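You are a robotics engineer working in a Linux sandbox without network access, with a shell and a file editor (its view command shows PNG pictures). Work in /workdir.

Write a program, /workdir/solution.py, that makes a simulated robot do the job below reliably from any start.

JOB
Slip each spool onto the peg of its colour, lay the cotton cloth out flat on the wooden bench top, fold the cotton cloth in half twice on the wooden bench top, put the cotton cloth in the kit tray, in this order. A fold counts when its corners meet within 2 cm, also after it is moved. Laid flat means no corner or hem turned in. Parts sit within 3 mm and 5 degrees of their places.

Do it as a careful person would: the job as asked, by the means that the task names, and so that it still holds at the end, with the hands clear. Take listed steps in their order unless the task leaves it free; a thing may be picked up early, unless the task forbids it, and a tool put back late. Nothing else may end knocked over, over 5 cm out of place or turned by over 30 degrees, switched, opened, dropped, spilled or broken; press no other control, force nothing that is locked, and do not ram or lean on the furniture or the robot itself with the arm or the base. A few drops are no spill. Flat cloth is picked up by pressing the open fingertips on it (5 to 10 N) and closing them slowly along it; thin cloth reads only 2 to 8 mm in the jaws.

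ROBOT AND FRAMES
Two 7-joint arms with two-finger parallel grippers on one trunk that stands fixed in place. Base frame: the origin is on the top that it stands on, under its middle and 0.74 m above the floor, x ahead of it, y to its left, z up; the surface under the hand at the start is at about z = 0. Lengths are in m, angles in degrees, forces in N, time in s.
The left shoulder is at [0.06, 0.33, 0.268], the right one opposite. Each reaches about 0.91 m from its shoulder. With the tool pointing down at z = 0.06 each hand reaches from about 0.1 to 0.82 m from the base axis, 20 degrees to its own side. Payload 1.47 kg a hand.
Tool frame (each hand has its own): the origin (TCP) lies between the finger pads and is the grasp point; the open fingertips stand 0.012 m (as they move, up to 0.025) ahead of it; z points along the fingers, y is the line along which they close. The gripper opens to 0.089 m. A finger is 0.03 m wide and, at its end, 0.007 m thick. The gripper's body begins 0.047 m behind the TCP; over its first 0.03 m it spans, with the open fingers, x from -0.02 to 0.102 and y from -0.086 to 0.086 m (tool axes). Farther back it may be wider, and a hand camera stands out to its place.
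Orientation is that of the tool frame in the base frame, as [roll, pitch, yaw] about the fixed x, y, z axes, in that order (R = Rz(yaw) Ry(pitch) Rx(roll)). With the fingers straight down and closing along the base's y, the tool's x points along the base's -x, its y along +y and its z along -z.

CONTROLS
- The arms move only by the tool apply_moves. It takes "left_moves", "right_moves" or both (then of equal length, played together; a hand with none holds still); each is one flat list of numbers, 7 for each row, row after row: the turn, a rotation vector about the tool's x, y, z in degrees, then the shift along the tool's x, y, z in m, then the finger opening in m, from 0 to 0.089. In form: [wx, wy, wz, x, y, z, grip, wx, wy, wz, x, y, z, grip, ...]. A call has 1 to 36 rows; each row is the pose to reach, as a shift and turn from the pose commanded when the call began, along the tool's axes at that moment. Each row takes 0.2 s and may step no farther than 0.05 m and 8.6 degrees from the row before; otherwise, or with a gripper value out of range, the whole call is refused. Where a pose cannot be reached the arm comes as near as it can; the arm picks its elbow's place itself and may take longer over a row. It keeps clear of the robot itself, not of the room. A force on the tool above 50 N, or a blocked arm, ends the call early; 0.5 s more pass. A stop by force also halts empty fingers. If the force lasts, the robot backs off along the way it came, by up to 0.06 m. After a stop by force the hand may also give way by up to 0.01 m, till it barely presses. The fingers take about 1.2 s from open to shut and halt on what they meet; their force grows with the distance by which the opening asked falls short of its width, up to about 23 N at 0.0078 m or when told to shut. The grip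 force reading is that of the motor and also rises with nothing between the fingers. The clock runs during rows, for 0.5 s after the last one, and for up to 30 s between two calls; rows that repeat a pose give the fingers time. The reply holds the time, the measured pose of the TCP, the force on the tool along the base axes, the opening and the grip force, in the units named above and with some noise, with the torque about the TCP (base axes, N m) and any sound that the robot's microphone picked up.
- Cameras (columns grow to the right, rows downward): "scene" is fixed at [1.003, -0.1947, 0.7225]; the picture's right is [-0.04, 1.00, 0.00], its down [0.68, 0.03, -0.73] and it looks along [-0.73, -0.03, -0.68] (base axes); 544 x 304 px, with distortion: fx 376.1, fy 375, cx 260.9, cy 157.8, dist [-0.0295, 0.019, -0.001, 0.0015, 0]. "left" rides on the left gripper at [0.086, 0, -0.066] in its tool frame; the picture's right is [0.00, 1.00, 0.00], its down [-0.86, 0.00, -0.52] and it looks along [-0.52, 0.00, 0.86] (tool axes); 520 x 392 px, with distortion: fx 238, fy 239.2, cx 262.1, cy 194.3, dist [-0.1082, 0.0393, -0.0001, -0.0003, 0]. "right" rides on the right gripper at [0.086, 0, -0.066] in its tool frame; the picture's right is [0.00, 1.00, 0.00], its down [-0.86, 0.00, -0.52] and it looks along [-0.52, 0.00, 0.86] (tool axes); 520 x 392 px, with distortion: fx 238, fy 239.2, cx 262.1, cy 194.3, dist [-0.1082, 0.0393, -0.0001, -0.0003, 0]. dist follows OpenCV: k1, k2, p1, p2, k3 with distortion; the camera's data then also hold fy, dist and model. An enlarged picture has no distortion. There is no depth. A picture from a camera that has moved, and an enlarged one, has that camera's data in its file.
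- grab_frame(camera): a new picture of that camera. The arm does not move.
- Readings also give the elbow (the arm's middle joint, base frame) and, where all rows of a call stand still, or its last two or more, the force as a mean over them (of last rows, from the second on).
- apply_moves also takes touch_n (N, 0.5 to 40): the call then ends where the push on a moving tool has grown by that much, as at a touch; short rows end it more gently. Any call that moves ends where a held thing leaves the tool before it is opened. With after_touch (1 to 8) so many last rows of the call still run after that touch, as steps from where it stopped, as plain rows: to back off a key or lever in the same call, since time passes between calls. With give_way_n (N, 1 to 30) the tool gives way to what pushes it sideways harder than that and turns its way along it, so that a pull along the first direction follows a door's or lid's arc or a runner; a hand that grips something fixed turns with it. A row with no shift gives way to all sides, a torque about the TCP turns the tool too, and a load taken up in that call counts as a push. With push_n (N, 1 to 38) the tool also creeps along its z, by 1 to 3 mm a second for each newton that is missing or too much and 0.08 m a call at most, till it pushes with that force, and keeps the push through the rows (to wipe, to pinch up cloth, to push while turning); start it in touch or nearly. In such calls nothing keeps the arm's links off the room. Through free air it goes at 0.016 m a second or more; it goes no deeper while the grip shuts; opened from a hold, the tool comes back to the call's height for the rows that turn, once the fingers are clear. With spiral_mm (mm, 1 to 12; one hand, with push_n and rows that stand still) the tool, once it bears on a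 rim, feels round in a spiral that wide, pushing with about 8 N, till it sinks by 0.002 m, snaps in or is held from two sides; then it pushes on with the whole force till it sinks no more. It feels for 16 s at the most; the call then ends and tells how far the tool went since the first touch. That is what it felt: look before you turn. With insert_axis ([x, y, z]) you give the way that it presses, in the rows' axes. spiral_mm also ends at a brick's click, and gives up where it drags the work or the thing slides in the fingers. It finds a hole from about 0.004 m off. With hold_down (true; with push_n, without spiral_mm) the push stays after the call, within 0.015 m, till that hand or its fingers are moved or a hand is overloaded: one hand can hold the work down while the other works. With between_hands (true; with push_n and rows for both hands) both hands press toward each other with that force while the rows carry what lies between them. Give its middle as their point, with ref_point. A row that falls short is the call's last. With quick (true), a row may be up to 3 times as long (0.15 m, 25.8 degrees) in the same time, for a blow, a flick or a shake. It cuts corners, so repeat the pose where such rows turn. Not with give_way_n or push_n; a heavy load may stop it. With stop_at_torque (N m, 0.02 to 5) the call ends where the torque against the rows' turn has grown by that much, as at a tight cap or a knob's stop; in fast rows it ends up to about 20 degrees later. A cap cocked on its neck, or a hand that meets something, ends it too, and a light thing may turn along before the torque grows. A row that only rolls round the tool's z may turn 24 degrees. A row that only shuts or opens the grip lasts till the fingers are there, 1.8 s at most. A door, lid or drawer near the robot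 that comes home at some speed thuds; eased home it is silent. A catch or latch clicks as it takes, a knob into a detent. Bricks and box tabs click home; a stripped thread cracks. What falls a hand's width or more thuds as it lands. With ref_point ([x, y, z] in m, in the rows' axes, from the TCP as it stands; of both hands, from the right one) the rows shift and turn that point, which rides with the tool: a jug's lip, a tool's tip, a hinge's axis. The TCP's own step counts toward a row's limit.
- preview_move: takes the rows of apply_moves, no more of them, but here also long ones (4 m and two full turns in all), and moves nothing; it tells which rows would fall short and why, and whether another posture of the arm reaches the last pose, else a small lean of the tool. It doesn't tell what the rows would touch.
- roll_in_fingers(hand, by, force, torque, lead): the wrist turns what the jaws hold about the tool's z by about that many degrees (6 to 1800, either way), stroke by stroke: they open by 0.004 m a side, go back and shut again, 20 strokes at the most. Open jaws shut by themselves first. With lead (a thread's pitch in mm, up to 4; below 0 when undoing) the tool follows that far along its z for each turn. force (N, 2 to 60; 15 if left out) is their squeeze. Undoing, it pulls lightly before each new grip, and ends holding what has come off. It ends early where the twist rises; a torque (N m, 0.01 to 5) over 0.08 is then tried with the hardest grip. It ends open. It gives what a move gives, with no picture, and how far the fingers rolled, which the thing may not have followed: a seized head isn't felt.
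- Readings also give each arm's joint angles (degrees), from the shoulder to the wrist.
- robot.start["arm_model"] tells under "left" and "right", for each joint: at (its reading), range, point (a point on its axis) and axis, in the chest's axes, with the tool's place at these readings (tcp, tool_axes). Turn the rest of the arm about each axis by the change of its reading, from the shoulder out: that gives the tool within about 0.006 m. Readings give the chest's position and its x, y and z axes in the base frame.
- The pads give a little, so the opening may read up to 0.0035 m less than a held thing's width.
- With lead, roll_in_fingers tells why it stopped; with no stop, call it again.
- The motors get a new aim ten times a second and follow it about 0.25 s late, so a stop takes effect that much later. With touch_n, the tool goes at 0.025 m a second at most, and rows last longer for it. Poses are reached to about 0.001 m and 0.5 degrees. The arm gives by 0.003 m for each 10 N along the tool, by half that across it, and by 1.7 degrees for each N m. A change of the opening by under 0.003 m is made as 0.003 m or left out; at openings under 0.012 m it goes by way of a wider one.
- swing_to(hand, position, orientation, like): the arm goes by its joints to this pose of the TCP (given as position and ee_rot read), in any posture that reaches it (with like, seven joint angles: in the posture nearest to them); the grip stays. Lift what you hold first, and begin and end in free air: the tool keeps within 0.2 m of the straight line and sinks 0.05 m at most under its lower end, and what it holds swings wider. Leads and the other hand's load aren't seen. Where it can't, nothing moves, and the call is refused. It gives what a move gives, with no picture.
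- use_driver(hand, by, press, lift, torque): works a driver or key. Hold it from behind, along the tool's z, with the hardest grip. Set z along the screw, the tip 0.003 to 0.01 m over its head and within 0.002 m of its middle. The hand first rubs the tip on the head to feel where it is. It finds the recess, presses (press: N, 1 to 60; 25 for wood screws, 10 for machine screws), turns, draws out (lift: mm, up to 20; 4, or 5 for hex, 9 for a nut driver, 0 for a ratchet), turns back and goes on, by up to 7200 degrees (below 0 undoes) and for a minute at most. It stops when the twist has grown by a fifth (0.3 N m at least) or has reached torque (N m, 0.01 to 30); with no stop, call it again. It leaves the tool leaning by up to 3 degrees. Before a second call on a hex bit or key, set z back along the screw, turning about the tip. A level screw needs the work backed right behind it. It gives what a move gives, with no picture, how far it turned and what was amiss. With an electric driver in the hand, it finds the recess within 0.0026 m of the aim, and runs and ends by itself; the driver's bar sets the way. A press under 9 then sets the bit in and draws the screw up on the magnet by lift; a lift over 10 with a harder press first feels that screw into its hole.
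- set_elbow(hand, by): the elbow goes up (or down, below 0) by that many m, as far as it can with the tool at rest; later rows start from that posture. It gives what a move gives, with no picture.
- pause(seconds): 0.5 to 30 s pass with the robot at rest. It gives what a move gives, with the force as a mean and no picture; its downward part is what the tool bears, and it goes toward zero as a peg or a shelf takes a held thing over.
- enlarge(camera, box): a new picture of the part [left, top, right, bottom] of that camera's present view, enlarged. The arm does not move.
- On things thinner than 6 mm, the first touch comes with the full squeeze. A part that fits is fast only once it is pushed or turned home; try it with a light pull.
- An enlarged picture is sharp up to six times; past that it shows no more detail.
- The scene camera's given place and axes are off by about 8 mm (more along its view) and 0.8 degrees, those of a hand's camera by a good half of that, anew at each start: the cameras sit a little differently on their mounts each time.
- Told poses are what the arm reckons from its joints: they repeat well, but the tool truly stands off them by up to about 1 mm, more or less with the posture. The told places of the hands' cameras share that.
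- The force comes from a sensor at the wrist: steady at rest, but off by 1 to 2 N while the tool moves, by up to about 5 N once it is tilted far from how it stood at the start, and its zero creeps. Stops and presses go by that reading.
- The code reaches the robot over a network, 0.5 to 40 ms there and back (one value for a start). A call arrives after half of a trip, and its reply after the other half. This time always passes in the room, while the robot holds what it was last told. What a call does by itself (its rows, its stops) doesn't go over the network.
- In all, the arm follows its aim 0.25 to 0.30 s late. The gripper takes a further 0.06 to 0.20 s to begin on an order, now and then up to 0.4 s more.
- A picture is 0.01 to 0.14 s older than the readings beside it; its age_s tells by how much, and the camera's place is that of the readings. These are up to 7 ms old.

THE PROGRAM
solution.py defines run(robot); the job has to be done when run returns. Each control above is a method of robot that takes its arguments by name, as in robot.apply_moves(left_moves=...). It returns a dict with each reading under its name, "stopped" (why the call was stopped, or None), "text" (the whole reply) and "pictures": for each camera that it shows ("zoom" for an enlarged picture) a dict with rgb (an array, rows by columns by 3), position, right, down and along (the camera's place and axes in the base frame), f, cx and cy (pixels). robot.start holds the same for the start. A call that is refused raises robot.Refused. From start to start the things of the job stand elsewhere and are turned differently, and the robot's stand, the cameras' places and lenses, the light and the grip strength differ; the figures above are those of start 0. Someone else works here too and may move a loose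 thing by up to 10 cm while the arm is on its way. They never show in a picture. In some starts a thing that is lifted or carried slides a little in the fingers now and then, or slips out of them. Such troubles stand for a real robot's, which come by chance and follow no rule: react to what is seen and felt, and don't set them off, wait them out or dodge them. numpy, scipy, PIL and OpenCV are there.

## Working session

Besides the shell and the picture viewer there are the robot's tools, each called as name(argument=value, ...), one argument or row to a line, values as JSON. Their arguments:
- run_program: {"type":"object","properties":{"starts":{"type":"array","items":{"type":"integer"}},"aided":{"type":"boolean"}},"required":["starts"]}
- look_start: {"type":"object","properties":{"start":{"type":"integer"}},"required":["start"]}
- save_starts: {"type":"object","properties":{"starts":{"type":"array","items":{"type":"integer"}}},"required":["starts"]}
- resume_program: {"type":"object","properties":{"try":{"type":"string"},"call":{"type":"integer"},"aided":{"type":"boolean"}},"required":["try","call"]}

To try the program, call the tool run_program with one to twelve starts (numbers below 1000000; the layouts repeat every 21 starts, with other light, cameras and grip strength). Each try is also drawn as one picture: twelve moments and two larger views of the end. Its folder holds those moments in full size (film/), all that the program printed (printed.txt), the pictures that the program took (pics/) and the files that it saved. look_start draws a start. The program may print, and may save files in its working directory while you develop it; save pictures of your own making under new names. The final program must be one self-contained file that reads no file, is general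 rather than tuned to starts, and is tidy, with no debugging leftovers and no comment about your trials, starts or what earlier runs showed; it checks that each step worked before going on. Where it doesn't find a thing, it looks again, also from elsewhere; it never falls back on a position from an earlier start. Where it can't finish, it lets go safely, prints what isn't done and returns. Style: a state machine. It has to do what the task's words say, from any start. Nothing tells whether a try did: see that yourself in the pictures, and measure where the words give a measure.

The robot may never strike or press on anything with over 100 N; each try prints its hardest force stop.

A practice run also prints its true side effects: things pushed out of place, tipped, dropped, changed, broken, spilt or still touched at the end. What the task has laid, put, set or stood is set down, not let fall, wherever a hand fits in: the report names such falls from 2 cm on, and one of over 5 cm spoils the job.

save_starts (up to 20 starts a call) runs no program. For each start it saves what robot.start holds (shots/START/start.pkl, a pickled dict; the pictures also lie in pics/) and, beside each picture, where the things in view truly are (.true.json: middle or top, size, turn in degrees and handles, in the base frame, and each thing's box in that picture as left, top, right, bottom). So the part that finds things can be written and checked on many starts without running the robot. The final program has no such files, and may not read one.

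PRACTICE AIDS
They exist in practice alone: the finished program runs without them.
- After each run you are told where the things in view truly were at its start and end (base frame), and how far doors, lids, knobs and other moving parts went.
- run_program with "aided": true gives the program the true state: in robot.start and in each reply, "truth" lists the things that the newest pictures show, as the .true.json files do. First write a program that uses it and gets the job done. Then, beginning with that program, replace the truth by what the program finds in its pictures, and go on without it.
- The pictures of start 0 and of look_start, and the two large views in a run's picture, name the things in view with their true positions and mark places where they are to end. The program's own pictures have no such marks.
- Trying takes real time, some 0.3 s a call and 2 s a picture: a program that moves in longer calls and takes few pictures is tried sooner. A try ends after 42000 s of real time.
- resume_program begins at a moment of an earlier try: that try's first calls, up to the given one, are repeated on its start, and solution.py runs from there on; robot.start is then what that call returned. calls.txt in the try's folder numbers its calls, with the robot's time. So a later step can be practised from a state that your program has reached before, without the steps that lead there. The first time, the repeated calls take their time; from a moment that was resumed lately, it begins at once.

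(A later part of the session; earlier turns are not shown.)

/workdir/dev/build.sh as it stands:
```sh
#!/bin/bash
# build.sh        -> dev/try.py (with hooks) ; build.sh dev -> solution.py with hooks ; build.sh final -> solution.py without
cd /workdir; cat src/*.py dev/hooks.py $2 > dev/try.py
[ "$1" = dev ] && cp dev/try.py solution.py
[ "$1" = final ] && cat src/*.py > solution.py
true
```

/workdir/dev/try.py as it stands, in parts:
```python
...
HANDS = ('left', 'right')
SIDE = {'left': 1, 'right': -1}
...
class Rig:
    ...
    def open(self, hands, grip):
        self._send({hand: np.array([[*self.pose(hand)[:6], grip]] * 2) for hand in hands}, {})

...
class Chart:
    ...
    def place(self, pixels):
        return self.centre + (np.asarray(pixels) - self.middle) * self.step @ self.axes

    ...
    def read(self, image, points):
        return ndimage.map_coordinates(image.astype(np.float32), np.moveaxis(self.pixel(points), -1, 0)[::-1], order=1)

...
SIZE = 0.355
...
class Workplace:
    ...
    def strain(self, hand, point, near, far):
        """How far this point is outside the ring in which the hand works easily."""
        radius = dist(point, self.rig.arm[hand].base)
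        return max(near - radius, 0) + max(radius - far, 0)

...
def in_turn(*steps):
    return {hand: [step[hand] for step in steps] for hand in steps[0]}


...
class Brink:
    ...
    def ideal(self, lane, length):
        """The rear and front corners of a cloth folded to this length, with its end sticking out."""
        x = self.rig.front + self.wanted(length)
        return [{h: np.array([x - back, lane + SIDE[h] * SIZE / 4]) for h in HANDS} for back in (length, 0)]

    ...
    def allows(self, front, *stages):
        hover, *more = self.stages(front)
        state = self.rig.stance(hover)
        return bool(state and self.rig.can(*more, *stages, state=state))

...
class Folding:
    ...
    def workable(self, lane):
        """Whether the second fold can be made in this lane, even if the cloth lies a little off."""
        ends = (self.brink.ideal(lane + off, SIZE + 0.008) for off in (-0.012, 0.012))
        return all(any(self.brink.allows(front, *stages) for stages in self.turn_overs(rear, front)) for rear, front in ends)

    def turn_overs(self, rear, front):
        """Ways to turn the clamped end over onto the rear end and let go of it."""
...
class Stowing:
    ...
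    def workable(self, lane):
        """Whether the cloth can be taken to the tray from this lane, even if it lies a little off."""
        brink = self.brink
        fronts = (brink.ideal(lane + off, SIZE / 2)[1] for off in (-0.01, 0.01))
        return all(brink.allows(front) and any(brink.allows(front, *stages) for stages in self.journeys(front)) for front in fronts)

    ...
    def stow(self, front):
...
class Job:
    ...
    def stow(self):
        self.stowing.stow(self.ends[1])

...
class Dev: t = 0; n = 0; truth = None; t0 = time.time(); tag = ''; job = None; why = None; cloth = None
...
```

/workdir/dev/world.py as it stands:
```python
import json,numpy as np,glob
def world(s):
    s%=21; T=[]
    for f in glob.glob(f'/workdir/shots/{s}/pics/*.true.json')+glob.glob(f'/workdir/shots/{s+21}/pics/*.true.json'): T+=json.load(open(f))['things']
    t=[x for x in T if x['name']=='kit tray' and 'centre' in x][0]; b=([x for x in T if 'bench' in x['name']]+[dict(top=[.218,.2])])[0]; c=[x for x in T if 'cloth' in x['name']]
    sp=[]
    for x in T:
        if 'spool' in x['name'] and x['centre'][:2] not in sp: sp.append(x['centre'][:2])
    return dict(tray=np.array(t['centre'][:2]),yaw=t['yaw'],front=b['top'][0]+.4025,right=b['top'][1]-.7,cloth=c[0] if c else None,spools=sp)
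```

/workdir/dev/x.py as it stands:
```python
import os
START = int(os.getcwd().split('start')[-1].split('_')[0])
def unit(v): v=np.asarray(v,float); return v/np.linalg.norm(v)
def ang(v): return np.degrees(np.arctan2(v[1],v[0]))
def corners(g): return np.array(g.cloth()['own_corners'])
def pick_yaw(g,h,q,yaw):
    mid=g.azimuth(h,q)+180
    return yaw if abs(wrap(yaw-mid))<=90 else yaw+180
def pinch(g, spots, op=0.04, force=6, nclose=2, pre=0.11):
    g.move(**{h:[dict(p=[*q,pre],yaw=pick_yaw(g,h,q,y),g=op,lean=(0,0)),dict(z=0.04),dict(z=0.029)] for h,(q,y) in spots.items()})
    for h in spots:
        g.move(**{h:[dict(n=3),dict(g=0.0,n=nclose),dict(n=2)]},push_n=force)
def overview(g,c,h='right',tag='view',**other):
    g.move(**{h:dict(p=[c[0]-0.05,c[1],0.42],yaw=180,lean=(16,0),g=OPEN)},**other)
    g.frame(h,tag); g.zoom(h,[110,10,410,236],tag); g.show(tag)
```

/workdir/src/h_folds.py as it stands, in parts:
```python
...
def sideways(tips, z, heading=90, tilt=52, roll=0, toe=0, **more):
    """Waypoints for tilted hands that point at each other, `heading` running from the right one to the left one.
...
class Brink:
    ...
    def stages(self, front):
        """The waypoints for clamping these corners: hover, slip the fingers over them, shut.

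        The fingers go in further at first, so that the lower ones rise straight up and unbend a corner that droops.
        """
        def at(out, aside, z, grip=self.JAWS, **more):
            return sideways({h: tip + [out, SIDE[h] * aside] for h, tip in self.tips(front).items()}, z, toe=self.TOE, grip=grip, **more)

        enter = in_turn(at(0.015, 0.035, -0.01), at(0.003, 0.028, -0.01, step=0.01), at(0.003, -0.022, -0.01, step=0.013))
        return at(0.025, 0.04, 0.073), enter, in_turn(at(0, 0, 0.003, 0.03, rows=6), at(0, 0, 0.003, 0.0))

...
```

```bash
cd /workdir && cat dev/l0.py; cat dev/fake.py | head -120
```

```text
import os; os.environ['OMP_NUM_THREADS']=os.environ['OPENBLAS_NUM_THREADS']='1'
import sys,time; sys.path.insert(0,'/workdir/dev')
from fake import *
n=int(os.environ.get('N',0)); ns=load(n,'/workdir/dev/try.py'); f=Fake(n,ns); ns['STOP_AT']=(os.environ.get('AT','fold_once'),); ns['run'](f)
globals().update({k:v for k,v in ns.items() if k not in ('__name__','print','log')}); job=Dev.job; rig,place,brink,fold,stow,fingers=job.rig,job.place,job.brink,job.folding,job.stowing,job.fingers
exec(open(sys.argv[1]).read())
# kinematic stand-in for the robot with a crude renderer and a scripted cloth, to catch errors offline
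import pickle,numpy as np,json,glob,os,sys,cv2
from scipy.spatial.transform import Rotation
from world import world
WOOD=np.array([205.,171,140]); HANDS=('left','right')
def tinted(t,g): return WOOD*g*np.exp([t[0],0,t[1]])
def tw(a): return np.array([np.cos(np.radians(a)),np.sin(np.radians(a))])
def perp(v): return np.array([-v[1],v[0]])
def unit(v): return v/np.linalg.norm(v)
class Fake:
    class Refused(Exception): pass
    def __init__(s,n,ns):
        s.start=pickle.load(open(f'/workdir/shots/{n}/start.pkl','rb')); s.ns=ns; s.w=w=world(n); s.rng=np.random.default_rng(n)
        s.r=dict(s.start); s.r['pictures']={}
        s.arm={h:ns['Arm'](h,s.start['arm_model'][h],np.array(s.start['chest position'])) for h in HANDS}
        t=cv2.GaussianBlur(s.rng.normal(size=(1200,1200)).astype(np.float32),(0,0),2.0); s.tex=1+0.035*t/t.std()
        u=tw(w['yaw']); v=perp(u); s.cols=list(ns['COLOURS'].values())
        s.pegs=[w['tray']+0.1275*v+a*u for a in (.09,.03,-.03,-.09)]
        sp=[]
        for p in w['spools']:
            if all(np.linalg.norm(np.subtract(p,q))>0.02 for q in sp): sp.append(np.array(p))
        s.lying={3:float(os.environ['TOPPLE'])} if os.environ.get('TOPPLE') else {}; s.spools=sp; s.held={h:None for h in HANDS}; s.lays=0; s.closed={}
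        c=np.array(w['cloth']['own_corners'])[:,:2]; s.hem(c[2],c[3],0.13); s.log=[]
    def hem(s,a,b,depth):
        e=unit(b-a); n=perp(e); s.poly=np.array([a,b,b+n*0.06,(a+b)/2+n*depth*0.8,a+n*0.06]); s.origin=(a+b)/2; s.e=e
    def rect(s,c,t,L,W,e,origin):
        p=perp(t); s.poly=np.array([c+t*L/2*i+p*W/2*j for i,j in ((1,-1),(1,1),(-1,1),(-1,-1))]); s.e=e; s.origin=origin
    def R(s,h): return Rotation.from_euler('xyz',s.r[h+'_ee_rot'],degrees=True).as_matrix()
    def P(s,h): return np.array(s.r[h+'_position'])
    def _set(s,h,p,R,q):
        s.r[h+'_position']=list(p); s.r[h+'_ee_rot']=list(Rotation.from_matrix(R).as_euler('xyz',degrees=True)); s.r[h+'_joint angles']=list(q)
    def swing_to(s,hand,position,orientation,like):
        s._set(hand,position,Rotation.from_euler('xyz',orientation,degrees=True).as_matrix(),like); s.r['time_s']=round(s.r['time_s']+3.5,1); return dict(s.r)
    def apply_moves(s,left_moves=None,right_moves=None,**o):
        tag=s.ns['Dev'].tag; before={h:(s.P(h),s.R(h)) for h in HANDS}; released=[]
        if left_moves and right_moves: assert len(left_moves)==len(right_moves)
        for h,m in (('left',left_moves),('right',right_moves)):
            if m is None: continue
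            m=np.array(m).reshape(-1,7); p0=s.P(h); R0=s.R(h); q=np.array(s.r[h+'_joint angles']); pp,Rp=p0,R0; assert len(m)<=36
            if tag=='spread' and h=='left' and o.get('touch_n',9)<2: m=m.copy(); d=np.linalg.norm(p0-s.P('right')); m[:,3:6]*=(0.329-d)/(0.345-d)
            for row in m:
                p=p0+R0@row[3:6]; R=R0@Rotation.from_rotvec(row[:3],degrees=True).as_matrix()
                assert np.linalg.norm(p-pp)<=0.05 and s.ns['turn_between'](R,Rp)<=8.6,('row too long',np.linalg.norm(p-pp),s.ns['turn_between'](R,Rp))
                q2=s.arm[h].inverse(q,p,R,steps=30); q=q if q2 is None else q2; pp,Rp=p,R
            s._set(h,p,R,q); g=m[-1,6]; pad=(p+0.012*R[:,2])
            if g==0 and s.held[h] is None:
                k=[i for i,x in enumerate(s.spools) if np.linalg.norm(x-pad[:2])<0.01]
                s.held[h]=k[0] if k and tag=='mount_spools' else 'cloth'; s.closed[h]=pad[:2]
            elif g>0.01 and s.held[h] is not None:
                if s.held[h]=='cloth': released.append(h)
                else: s.spools[s.held[h]]=(before[h][0]+0.012*before[h][1][:,2])[:2]; s.lying.pop(s.held[h],0)
                s.held[h]=None
            s.r[h+'_width']=g if s.held[h] is None else 0.004 if s.held[h]=='cloth' else 0.033; s.r[h+'_gripper_force']=22 if g==0 else 0
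            if 'push_n' in o and tag in ('haul','bring_out','turn_round') and (h=='right' or right_moves is None):
                D=R@R0.T; s.poly=(s.poly-p0[:2])@D[:2,:2].T+p[:2]; s.origin=s.poly.mean(0)
        if released:
            mid=np.mean([before[h][0][:2] for h in released],axis=0); X=np.array([1.,0])
            if tag=='spread' and len(released)==2:
                s.lays+=1; s.rect(mid+[0.009-0.325+0.1775,0],X,0.355,0.355,perp(X),mid)
                if s.lays<int(os.environ.get('LAYS',1)): p=s.poly; s.poly=np.array([p[0],p[1]-0.06*perp(X),p[1]-0.12*X,p[2],p[3]])
            elif tag=='spread':
                a,b=s.poly[:2].copy(); d=mid-s.closed[released[0]]; near=np.linalg.norm(a-s.closed[released[0]])<np.linalg.norm(b-s.closed[released[0]])
                if near: a=a+d; b=a+unit(b-a)*min(np.linalg.norm(b-a),0.28)
                else: b=b+d; a=b+unit(a-b)*min(np.linalg.norm(b-a),0.28)
                s.hem(a,b,0.16)
            elif tag=='fold_once': s.rect(mid+[0,0.01-0.0885],X,0.355,0.177,X,mid)
            elif tag=='fold_twice' and mid[0]>s.w['front']-0.1: pass
            elif tag=='fold_twice': c=np.array([s.poly[:,0].min()+0.089,s.poly[:,1].mean()]); s.rect(c,X,0.177,0.177,X,c)
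            elif tag=='stow':
                d=s.ns['Dev'].job.place.tray.bay; t=tw(s.w['yaw']); s.rect(d,t,0.177,0.177,t,d)
        if tag=='feel_edge' and o.get('touch_n')==3:
            s.r['right_position'][0]=s.w['front']+0.0196; return dict(s.r,stopped='touch')
        s.r['time_s']=round(s.r['time_s']+0.5+0.2*(len(left_moves or right_moves)//7),1); return dict(s.r)
    def pause(s,seconds): return dict(s.r)
    def camera(s,h):
        R=s.R(h); return dict(position=s.P(h)+R@[0.086,0,-0.066],right=R@[0,1,0.],down=R@[-0.8562,0,-0.5167],along=R@[-0.5167,0,0.8562],f=238.,cx=262.1,cy=194.3)
    def render(s,c):
        X,Y=np.meshgrid((np.arange(520)-c['cx'])/c['f'],(np.arange(392)-c['cy'])/c['f']); ray=X[...,None]*c['right']+Y[...,None]*c['down']+c['along']
        k=-1/np.minimum(ray[...,2:],-1e-3); at=lambda z:c['position'][:2]+ray[...,:2]*k*(c['position'][2]-z)
        p=at(0); on=(p[...,0]<s.w['front']+0.011)&(p[...,1]>s.w['right']-0.015); q=np.where(on[...,None],p,at(-0.74)); q=((q+1.2)/0.002).astype(np.float32)
        im=cv2.remap(s.tex,q[...,0],q[...,1],cv2.INTER_LINEAR,borderMode=cv2.BORDER_WRAP)[...,None]*WOOD
        def disc(x,r,z,col):
            d=at(z)-x; im[d[...,0]**2+d[...,1]**2<r*r]=col
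        for x,col in zip(s.pegs,s.cols): disc(x,0.021,0.007,tinted(col,0.5))
        p=at(0.003); inside=np.zeros(p.shape[:2],bool)
        for a,b in zip(s.poly,np.roll(s.poly,-1,0)):
            inside^=((a[1]>p[...,1])!=(b[1]>p[...,1]))&(p[...,0]<(b[0]-a[0])*(p[...,1]-a[1])/(b[1]-a[1]+1e-12)+a[0])
        inside&=p[...,0]<s.w['front']+0.021
        white=np.cos(2*np.pi*((p-s.origin)@s.e-0.0045)/0.0236)>0.75
        im[inside]=tinted((-0.45,0.65),0.55); im[inside&white]=tinted((-0.2,0.25),1.1)
        for i,x in enumerate(s.spools):
            if i in s.held.values(): continue
            if i in s.lying:
                d=at(0.026)-x; a=tw(s.lying[i]); u,v=np.abs(d@a),np.abs(d@perp(a)); im[(u<0.021)&(v<0.017)]=tinted((-0.1,0.02),1.2); im[(u<0.0175)&(v<0.0155)]=tinted(s.cols[i],0.5); continue
            for z in (0.008,0.016,0.024,0.032,0.04): disc(x,0.015,z,tinted(s.cols[i],0.5))
            disc(x,0.017,0.048,tinted((-0.1,0.02),1.2)); disc(x,0.005,0.048,WOOD*0.3)
        return dict(c,rgb=np.clip(cv2.GaussianBlur(im,(0,0),0.6)-4,0,255).astype(np.uint8))
    def grab_frame(s,camera): return dict(stopped=None,pictures={camera:s.start['pictures']['scene'] if camera=='scene' else s.render(s.camera(camera))})
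    def enlarge(s,camera,box):
        c=s.camera(camera); k=520/(box[2]-box[0])/1.07; assert min(box)>=0 and box[2]<=520 and box[3]<=392
        c.update(f=238*k,cx=260+(c['cx']-(box[0]+box[2])/2)*k,cy=196+(c['cy']-(box[1]+box[3])/2)*k); return dict(stopped=None,pictures={'zoom':s.render(c)})
def load(n,path='/workdir/solution.py'):
    os.makedirs(f'/tmp/start{n}',exist_ok=True); os.chdir(f'/tmp/start{n}')
    ns={}; exec(compile(open(path).read(),path,'exec'),ns); real=ns["_share"]; ns["hanging_depth"]=lambda *a:real(*a)*0+(0.3 if ns["Dev"].job.visits["spread"]>=int(os.environ.get("BUNCH",0)) else 0.2); return ns
```

View /workdir/start0/pics/000_scene.png

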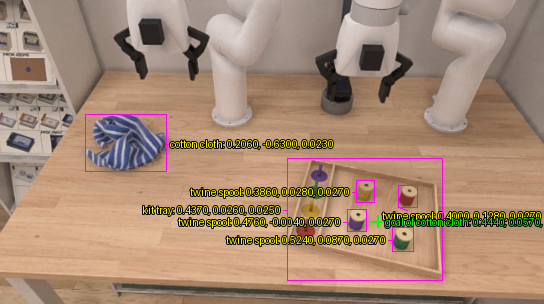

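```bash
cd /workdir && cat > /tmp/s1.py <<'EOF'
import builtins
P=builtins.print
lanes=place.lanes(SIZE + 0.012, SIZE / 4 + 0.01)
P('front',rig.front,'tray',place.tray.centre, 'lanes',np.round(lanes[:10],3))
for lane in lanes[:8]:
    out=[]
    for off in (-0.012,-0.006,0,0.006,0.012):
        rear,front=brink.ideal(lane+off,SIZE+0.008)
        a=brink.allows(front); w=Dev.why
        b=a and any(brink.allows(front,*st) for st in fold.turn_overs(rear,front))
        out.append((off,a,b,'' if b else str(Dev.why)[:40]))
    P(round(lane,3),out)
lanes=place.lanes(SIZE/2 + 0.012, SIZE / 4 + 0.01,-0.27)
P([(round(l,3),stow.workable(l)) for l in lanes[:6]])
EOF
N=0 AT=fold_once python3 dev/l0.py /tmp/s1.py
```

```text
front 0.6194832373409618 tray [0.43738994 0.02598199] lanes [-0.3   -0.285 -0.315 -0.27  -0.33  -0.345 -0.36  -0.375 -0.39  -0.405]
-0.3 [(-0.012, False, False, 'rwall-2'), (-0.006, False, False, 'rwall-2'), (0, False, False, 'rwall-2'), (0.006, False, False, 'IKl[646,-230,5][32,78,2,42,62,51,169]'), (0.012, False, False, 'IKl[646,-230,5][32,78,2,42,62,51,169]')]
-0.285 [(-0.012, False, False, 'IKl[646,-233,5][33,79,2,41,61,51,169]'), (-0.006, False, False, 'IKl[646,-233,5][33,79,2,41,61,51,169]'), (0, False, False, 'IKl[646,-233,5][33,79,2,41,61,51,169]'), (0.006, False, False, 'IKl[646,-233,5][33,79,2,41,61,51,169]'), (0.012, True, True, '')]
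-0.315 [(-0.012, False, False, 'IKl[646,-233,5][33,79,2,41,61,51,169]'), (-0.006, False, False, 'IKl[646,-233,5][33,79,2,41,61,51,169]'), (0, False, False, 'IKl[646,-233,5][33,79,2,41,61,51,169]'), (0.006, False, False, 'IKl[646,-233,5][33,79,2,41,61,51,169]'), (0.012, False, False, 'IKl[646,-233,5][33,79,2,41,61,51,169]')]
-0.27 [(-0.012, False, False, 'IKl[646,-233,5][33,79,2,41,61,51,169]'), (-0.006, True, True, ''), (0, True, True, ''), (0.006, True, True, ''), (0.012, True, True, '')]
-0.33 [(-0.012, False, False, 'IKl[668,-216,88][31,80,0,29,36,60,-14]'), (-0.006, False, False, 'IKl[668,-216,88][31,80,0,29,36,60,-14]'), (0, False, False, 'IKl[668,-216,88][31,80,0,29,36,60,-14]'), (0.006, False, False, 'IKl[668,-216,88][31,80,0,29,36,60,-14]'), (0.012, False, False, 'IKl[668,-216,88][31,80,0,29,36,60,-14]')]
-0.345 [(-0.012, False, False, 'IKr[668,-483,88][-29,74,0,34,28,93,-4]'), (-0.006, False, False, 'IKl[680,-105,4][30,-15,0,125,0,65,0]'), (0, False, False, 'IKl[673,-165,37][30,79,0,31,18,64,-6]'), (0.006, False, False, 'IKl[673,-165,37][30,79,0,31,18,64,-6]'), (0.012, False, False, 'IKl[673,-165,37][30,79,0,31,18,64,-6]')]
-0.36 [(-0.012, False, False, 'IKr[680,-618,4][-30,-15,0,125,0,65,0]'), (-0.006, False, False, 'IKr[673,-546,37][-29,76,0,32,14,82,-3]'), (0, False, False, 'IKr[668,-486,88][-29,76,0,31,28,95,-3]'), (0.006, False, False, 'IKl[680,-108,4][30,-15,0,125,0,65,0]'), (0.012, False, False, 'IKl[673,-168,37][30,81,0,27,17,66,-5]')]
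-0.375 [(-0.012, False, False, 'IKr[680,-633,4][-31,-15,0,125,0,65,0]'), (-0.006, False, False, 'IKr[680,-627,4][-31,-15,0,125,0,65,0]'), (0, False, False, 'IKr[680,-621,4][-30,-15,0,125,0,65,0]'), (0.006, False, False, 'IKr[673,-549,37][-30,78,0,29,14,84,-3]'), (0.012, False, False, 'IKr[668,-489,88][-30,78,0,27,28,96,-2]')]
[(np.float64(-0.3), False), (np.float64(-0.285), False), (np.float64(-0.315), False), (np.float64(-0.27), False), (np.float64(-0.33), False), (np.float64(-0.345), False)]
```

```bash
cd /workdir && python3 - <<'EOF'
p='src/h_folds.py'; s=open(p).read()
old=s[s.index('        The fingers go in further at first'):s.index('        enter = in_turn(')]
new='''        If the arms' reach allows, the fingers go in further at first, so that the lower ones rise straight up and unbend a corner that droops.
        """
        def at(out, aside, z, grip=self.JAWS, **more):
            return sideways({h: tips[h] + [out, SIDE[h] * max(aside, inmost[h])] for h in HANDS}, z, toe=self.TOE, grip=grip, **more)

        tips = self.tips(front)
        inmost = {h: min(1.4 * self.place.strain(h, tips[h], 0, 0.782) - 0.022, 0) for h in HANDS}
'''
s=s.replace(old,new); open(p,'w').write(s)
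EOF
sed -n 84,104p src/h_folds.py; dev/build.sh x; N=0 AT=fold_once python3 dev/l0.py /tmp/s1.py
```

```text
        raise Trouble('the end of the cloth is out of reach')

    def tips(self, front):
        return {h: np.array([self.rig.front + self.FINGER_LINE, front[h][1] - SIDE[h] * self.DEEP]) for h in HANDS}

    def stages(self, front):
        """The waypoints for clamping these corners: hover, slip the fingers over them, shut.

        If the arms' reach allows, the fingers go in further at first, so that the lower ones rise straight up and unbend a corner that droops.
        """
        def at(out, aside, z, grip=self.JAWS, **more):
            return sideways({h: tips[h] + [out, SIDE[h] * max(aside, inmost[h])] for h in HANDS}, z, toe=self.TOE, grip=grip, **more)

        tips = self.tips(front)
        inmost = {h: min(1.4 * self.place.strain(h, tips[h], 0, 0.782) - 0.022, 0) for h in HANDS}
        enter = in_turn(at(0.015, 0.035, -0.01), at(0.003, 0.028, -0.01, step=0.01), at(0.003, -0.022, -0.01, step=0.013))
        return at(0.025, 0.04, 0.073), enter, in_turn(at(0, 0, 0.003, 0.03, rows=6), at(0, 0, 0.003, 0.0))

    def clamp(self, front, *stages):
        """Clamps these corners, if the stages can follow. Returns whether it did."""
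        rig = self.rig
front 0.6194832373409618 tray [0.43738994 0.02598199] lanes [-0.3   -0.285 -0.315 -0.27  -0.33  -0.345 -0.36  -0.375 -0.39  -0.405]
-0.3 [(-0.012, False, False, 'rwall-2'), (-0.006, False, False, 'rwall-2'), (0, False, False, 'rwall-2'), (0.006, True, True, ''), (0.012, True, True, '')]
-0.285 [(-0.012, True, True, ''), (-0.006, True, True, ''), (0, True, True, ''), (0.006, True, True, ''), (0.012, True, True, '')]
-0.315 [(-0.012, False, False, 'l23spool-0'), (-0.006, False, False, 'l23spool-0'), (0, False, False, 'l23spool-0'), (0.006, False, False, 'l23spool-0'), (0.012, False, False, 'l23spool-0')]
-0.27 [(-0.012, True, True, ''), (-0.006, True, True, ''), (0, True, True, ''), (0.006, True, True, ''), (0.012, True, True, '')]
-0.33 [(-0.012, False, False, 'IKl[668,-216,88][31,80,0,29,36,60,-14]'), (-0.006, False, False, 'IKl[668,-216,88][31,80,0,29,36,60,-14]'), (0, False, False, 'IKl[668,-216,88][31,80,0,29,36,60,-14]'), (0.006, False, False, 'IKl[668,-216,88][31,80,0,29,36,60,-14]'), (0.012, False, False, 'IKl[668,-216,88][31,80,0,29,36,60,-14]')]
-0.345 [(-0.012, False, False, 'IKr[668,-483,88][-29,74,0,34,28,93,-4]'), (-0.006, False, False, 'IKl[680,-105,4][30,-15,0,125,0,65,0]'), (0, False, False, 'IKl[673,-165,37][30,79,0,31,18,64,-6]'), (0.006, False, False, 'IKl[673,-165,37][30,79,0,31,18,64,-6]'), (0.012, False, False, 'IKl[673,-165,37][30,79,0,31,18,64,-6]')]
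-0.36 [(-0.012, False, False, 'IKr[680,-618,4][-30,-15,0,125,0,65,0]'), (-0.006, False, False, 'IKr[673,-546,37][-29,76,0,32,14,82,-3]'), (0, False, False, 'IKr[668,-486,88][-29,76,0,31,28,95,-3]'), (0.006, False, False, 'IKl[680,-108,4][30,-15,0,125,0,65,0]'), (0.012, False, False, 'IKl[673,-168,37][30,81,0,27,17,66,-5]')]
-0.375 [(-0.012, False, False, 'IKr[680,-633,4][-31,-15,0,125,0,65,0]'), (-0.006, False, False, 'IKr[680,-627,4][-31,-15,0,125,0,65,0]'), (0, False, False, 'IKr[680,-621,4][-30,-15,0,125,0,65,0]'), (0.006, False, False, 'IKr[673,-549,37][-30,78,0,29,14,84,-3]'), (0.012, False, False, 'IKr[668,-489,88][-30,78,0,27,28,96,-2]')]
[(np.float64(-0.3), False), (np.float64(-0.285), True), (np.float64(-0.315), False), (np.float64(-0.27), True), (np.float64(-0.33), False), (np.float64(-0.345), False)]
```

```bash
cd /workdir && python3 - <<'EOF'
p='src/h_folds.py'; s=open(p).read()
s=s.replace('''        If the arms' reach allows, the fingers go in further at first, so that the lower ones rise straight up and unbend a corner that droops.
''','''        Reach permitting, the fingers go in further at first, so that the lower ones rise straight up and unbend a corner that droops.
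''')
open(p,'w').write(s)
EOF
dev/build.sh x; timeout 500 dev/dryall.sh 0 63 84 21 6 15
```

```text
0 VMME.Sd.S.h.m.1.b.2.r.b.T.F sim 361.3 cpu 25 The job is done.
6 VMME.Sd.S.h.m.1.b.2.r.b.T.F sim 354.3 cpu 27 The job is done.
15 VMME.S.h.m.1.b.2.r.b.T.F sim 332.6 cpu 25 The job is done.
21 VMME.Sd.S.h.m.1.b.2.r.b.T.F sim 364.1 cpu 23 The job is done.
63 VMME.Sd.S.h.m.1.b.2.r.b.T.F sim 367.2 cpu 24 The job is done.
84 VMME.Sd.S.h.m.1.b.2.r.b.T.F sim 361.1 cpu 22 The job is done.
```

```bash
cd /workdir && dev/build.sh dev /tmp/x.py && cp -r src /tmp/src_044 && tail -3 solution.py
```

```text
        self.place.eyes.wide('right'); show('clamp' if 'by' not in ways['left'][0] else 'landed')
Fingers.carry = _carry3
MAX_REAL = 3600
```

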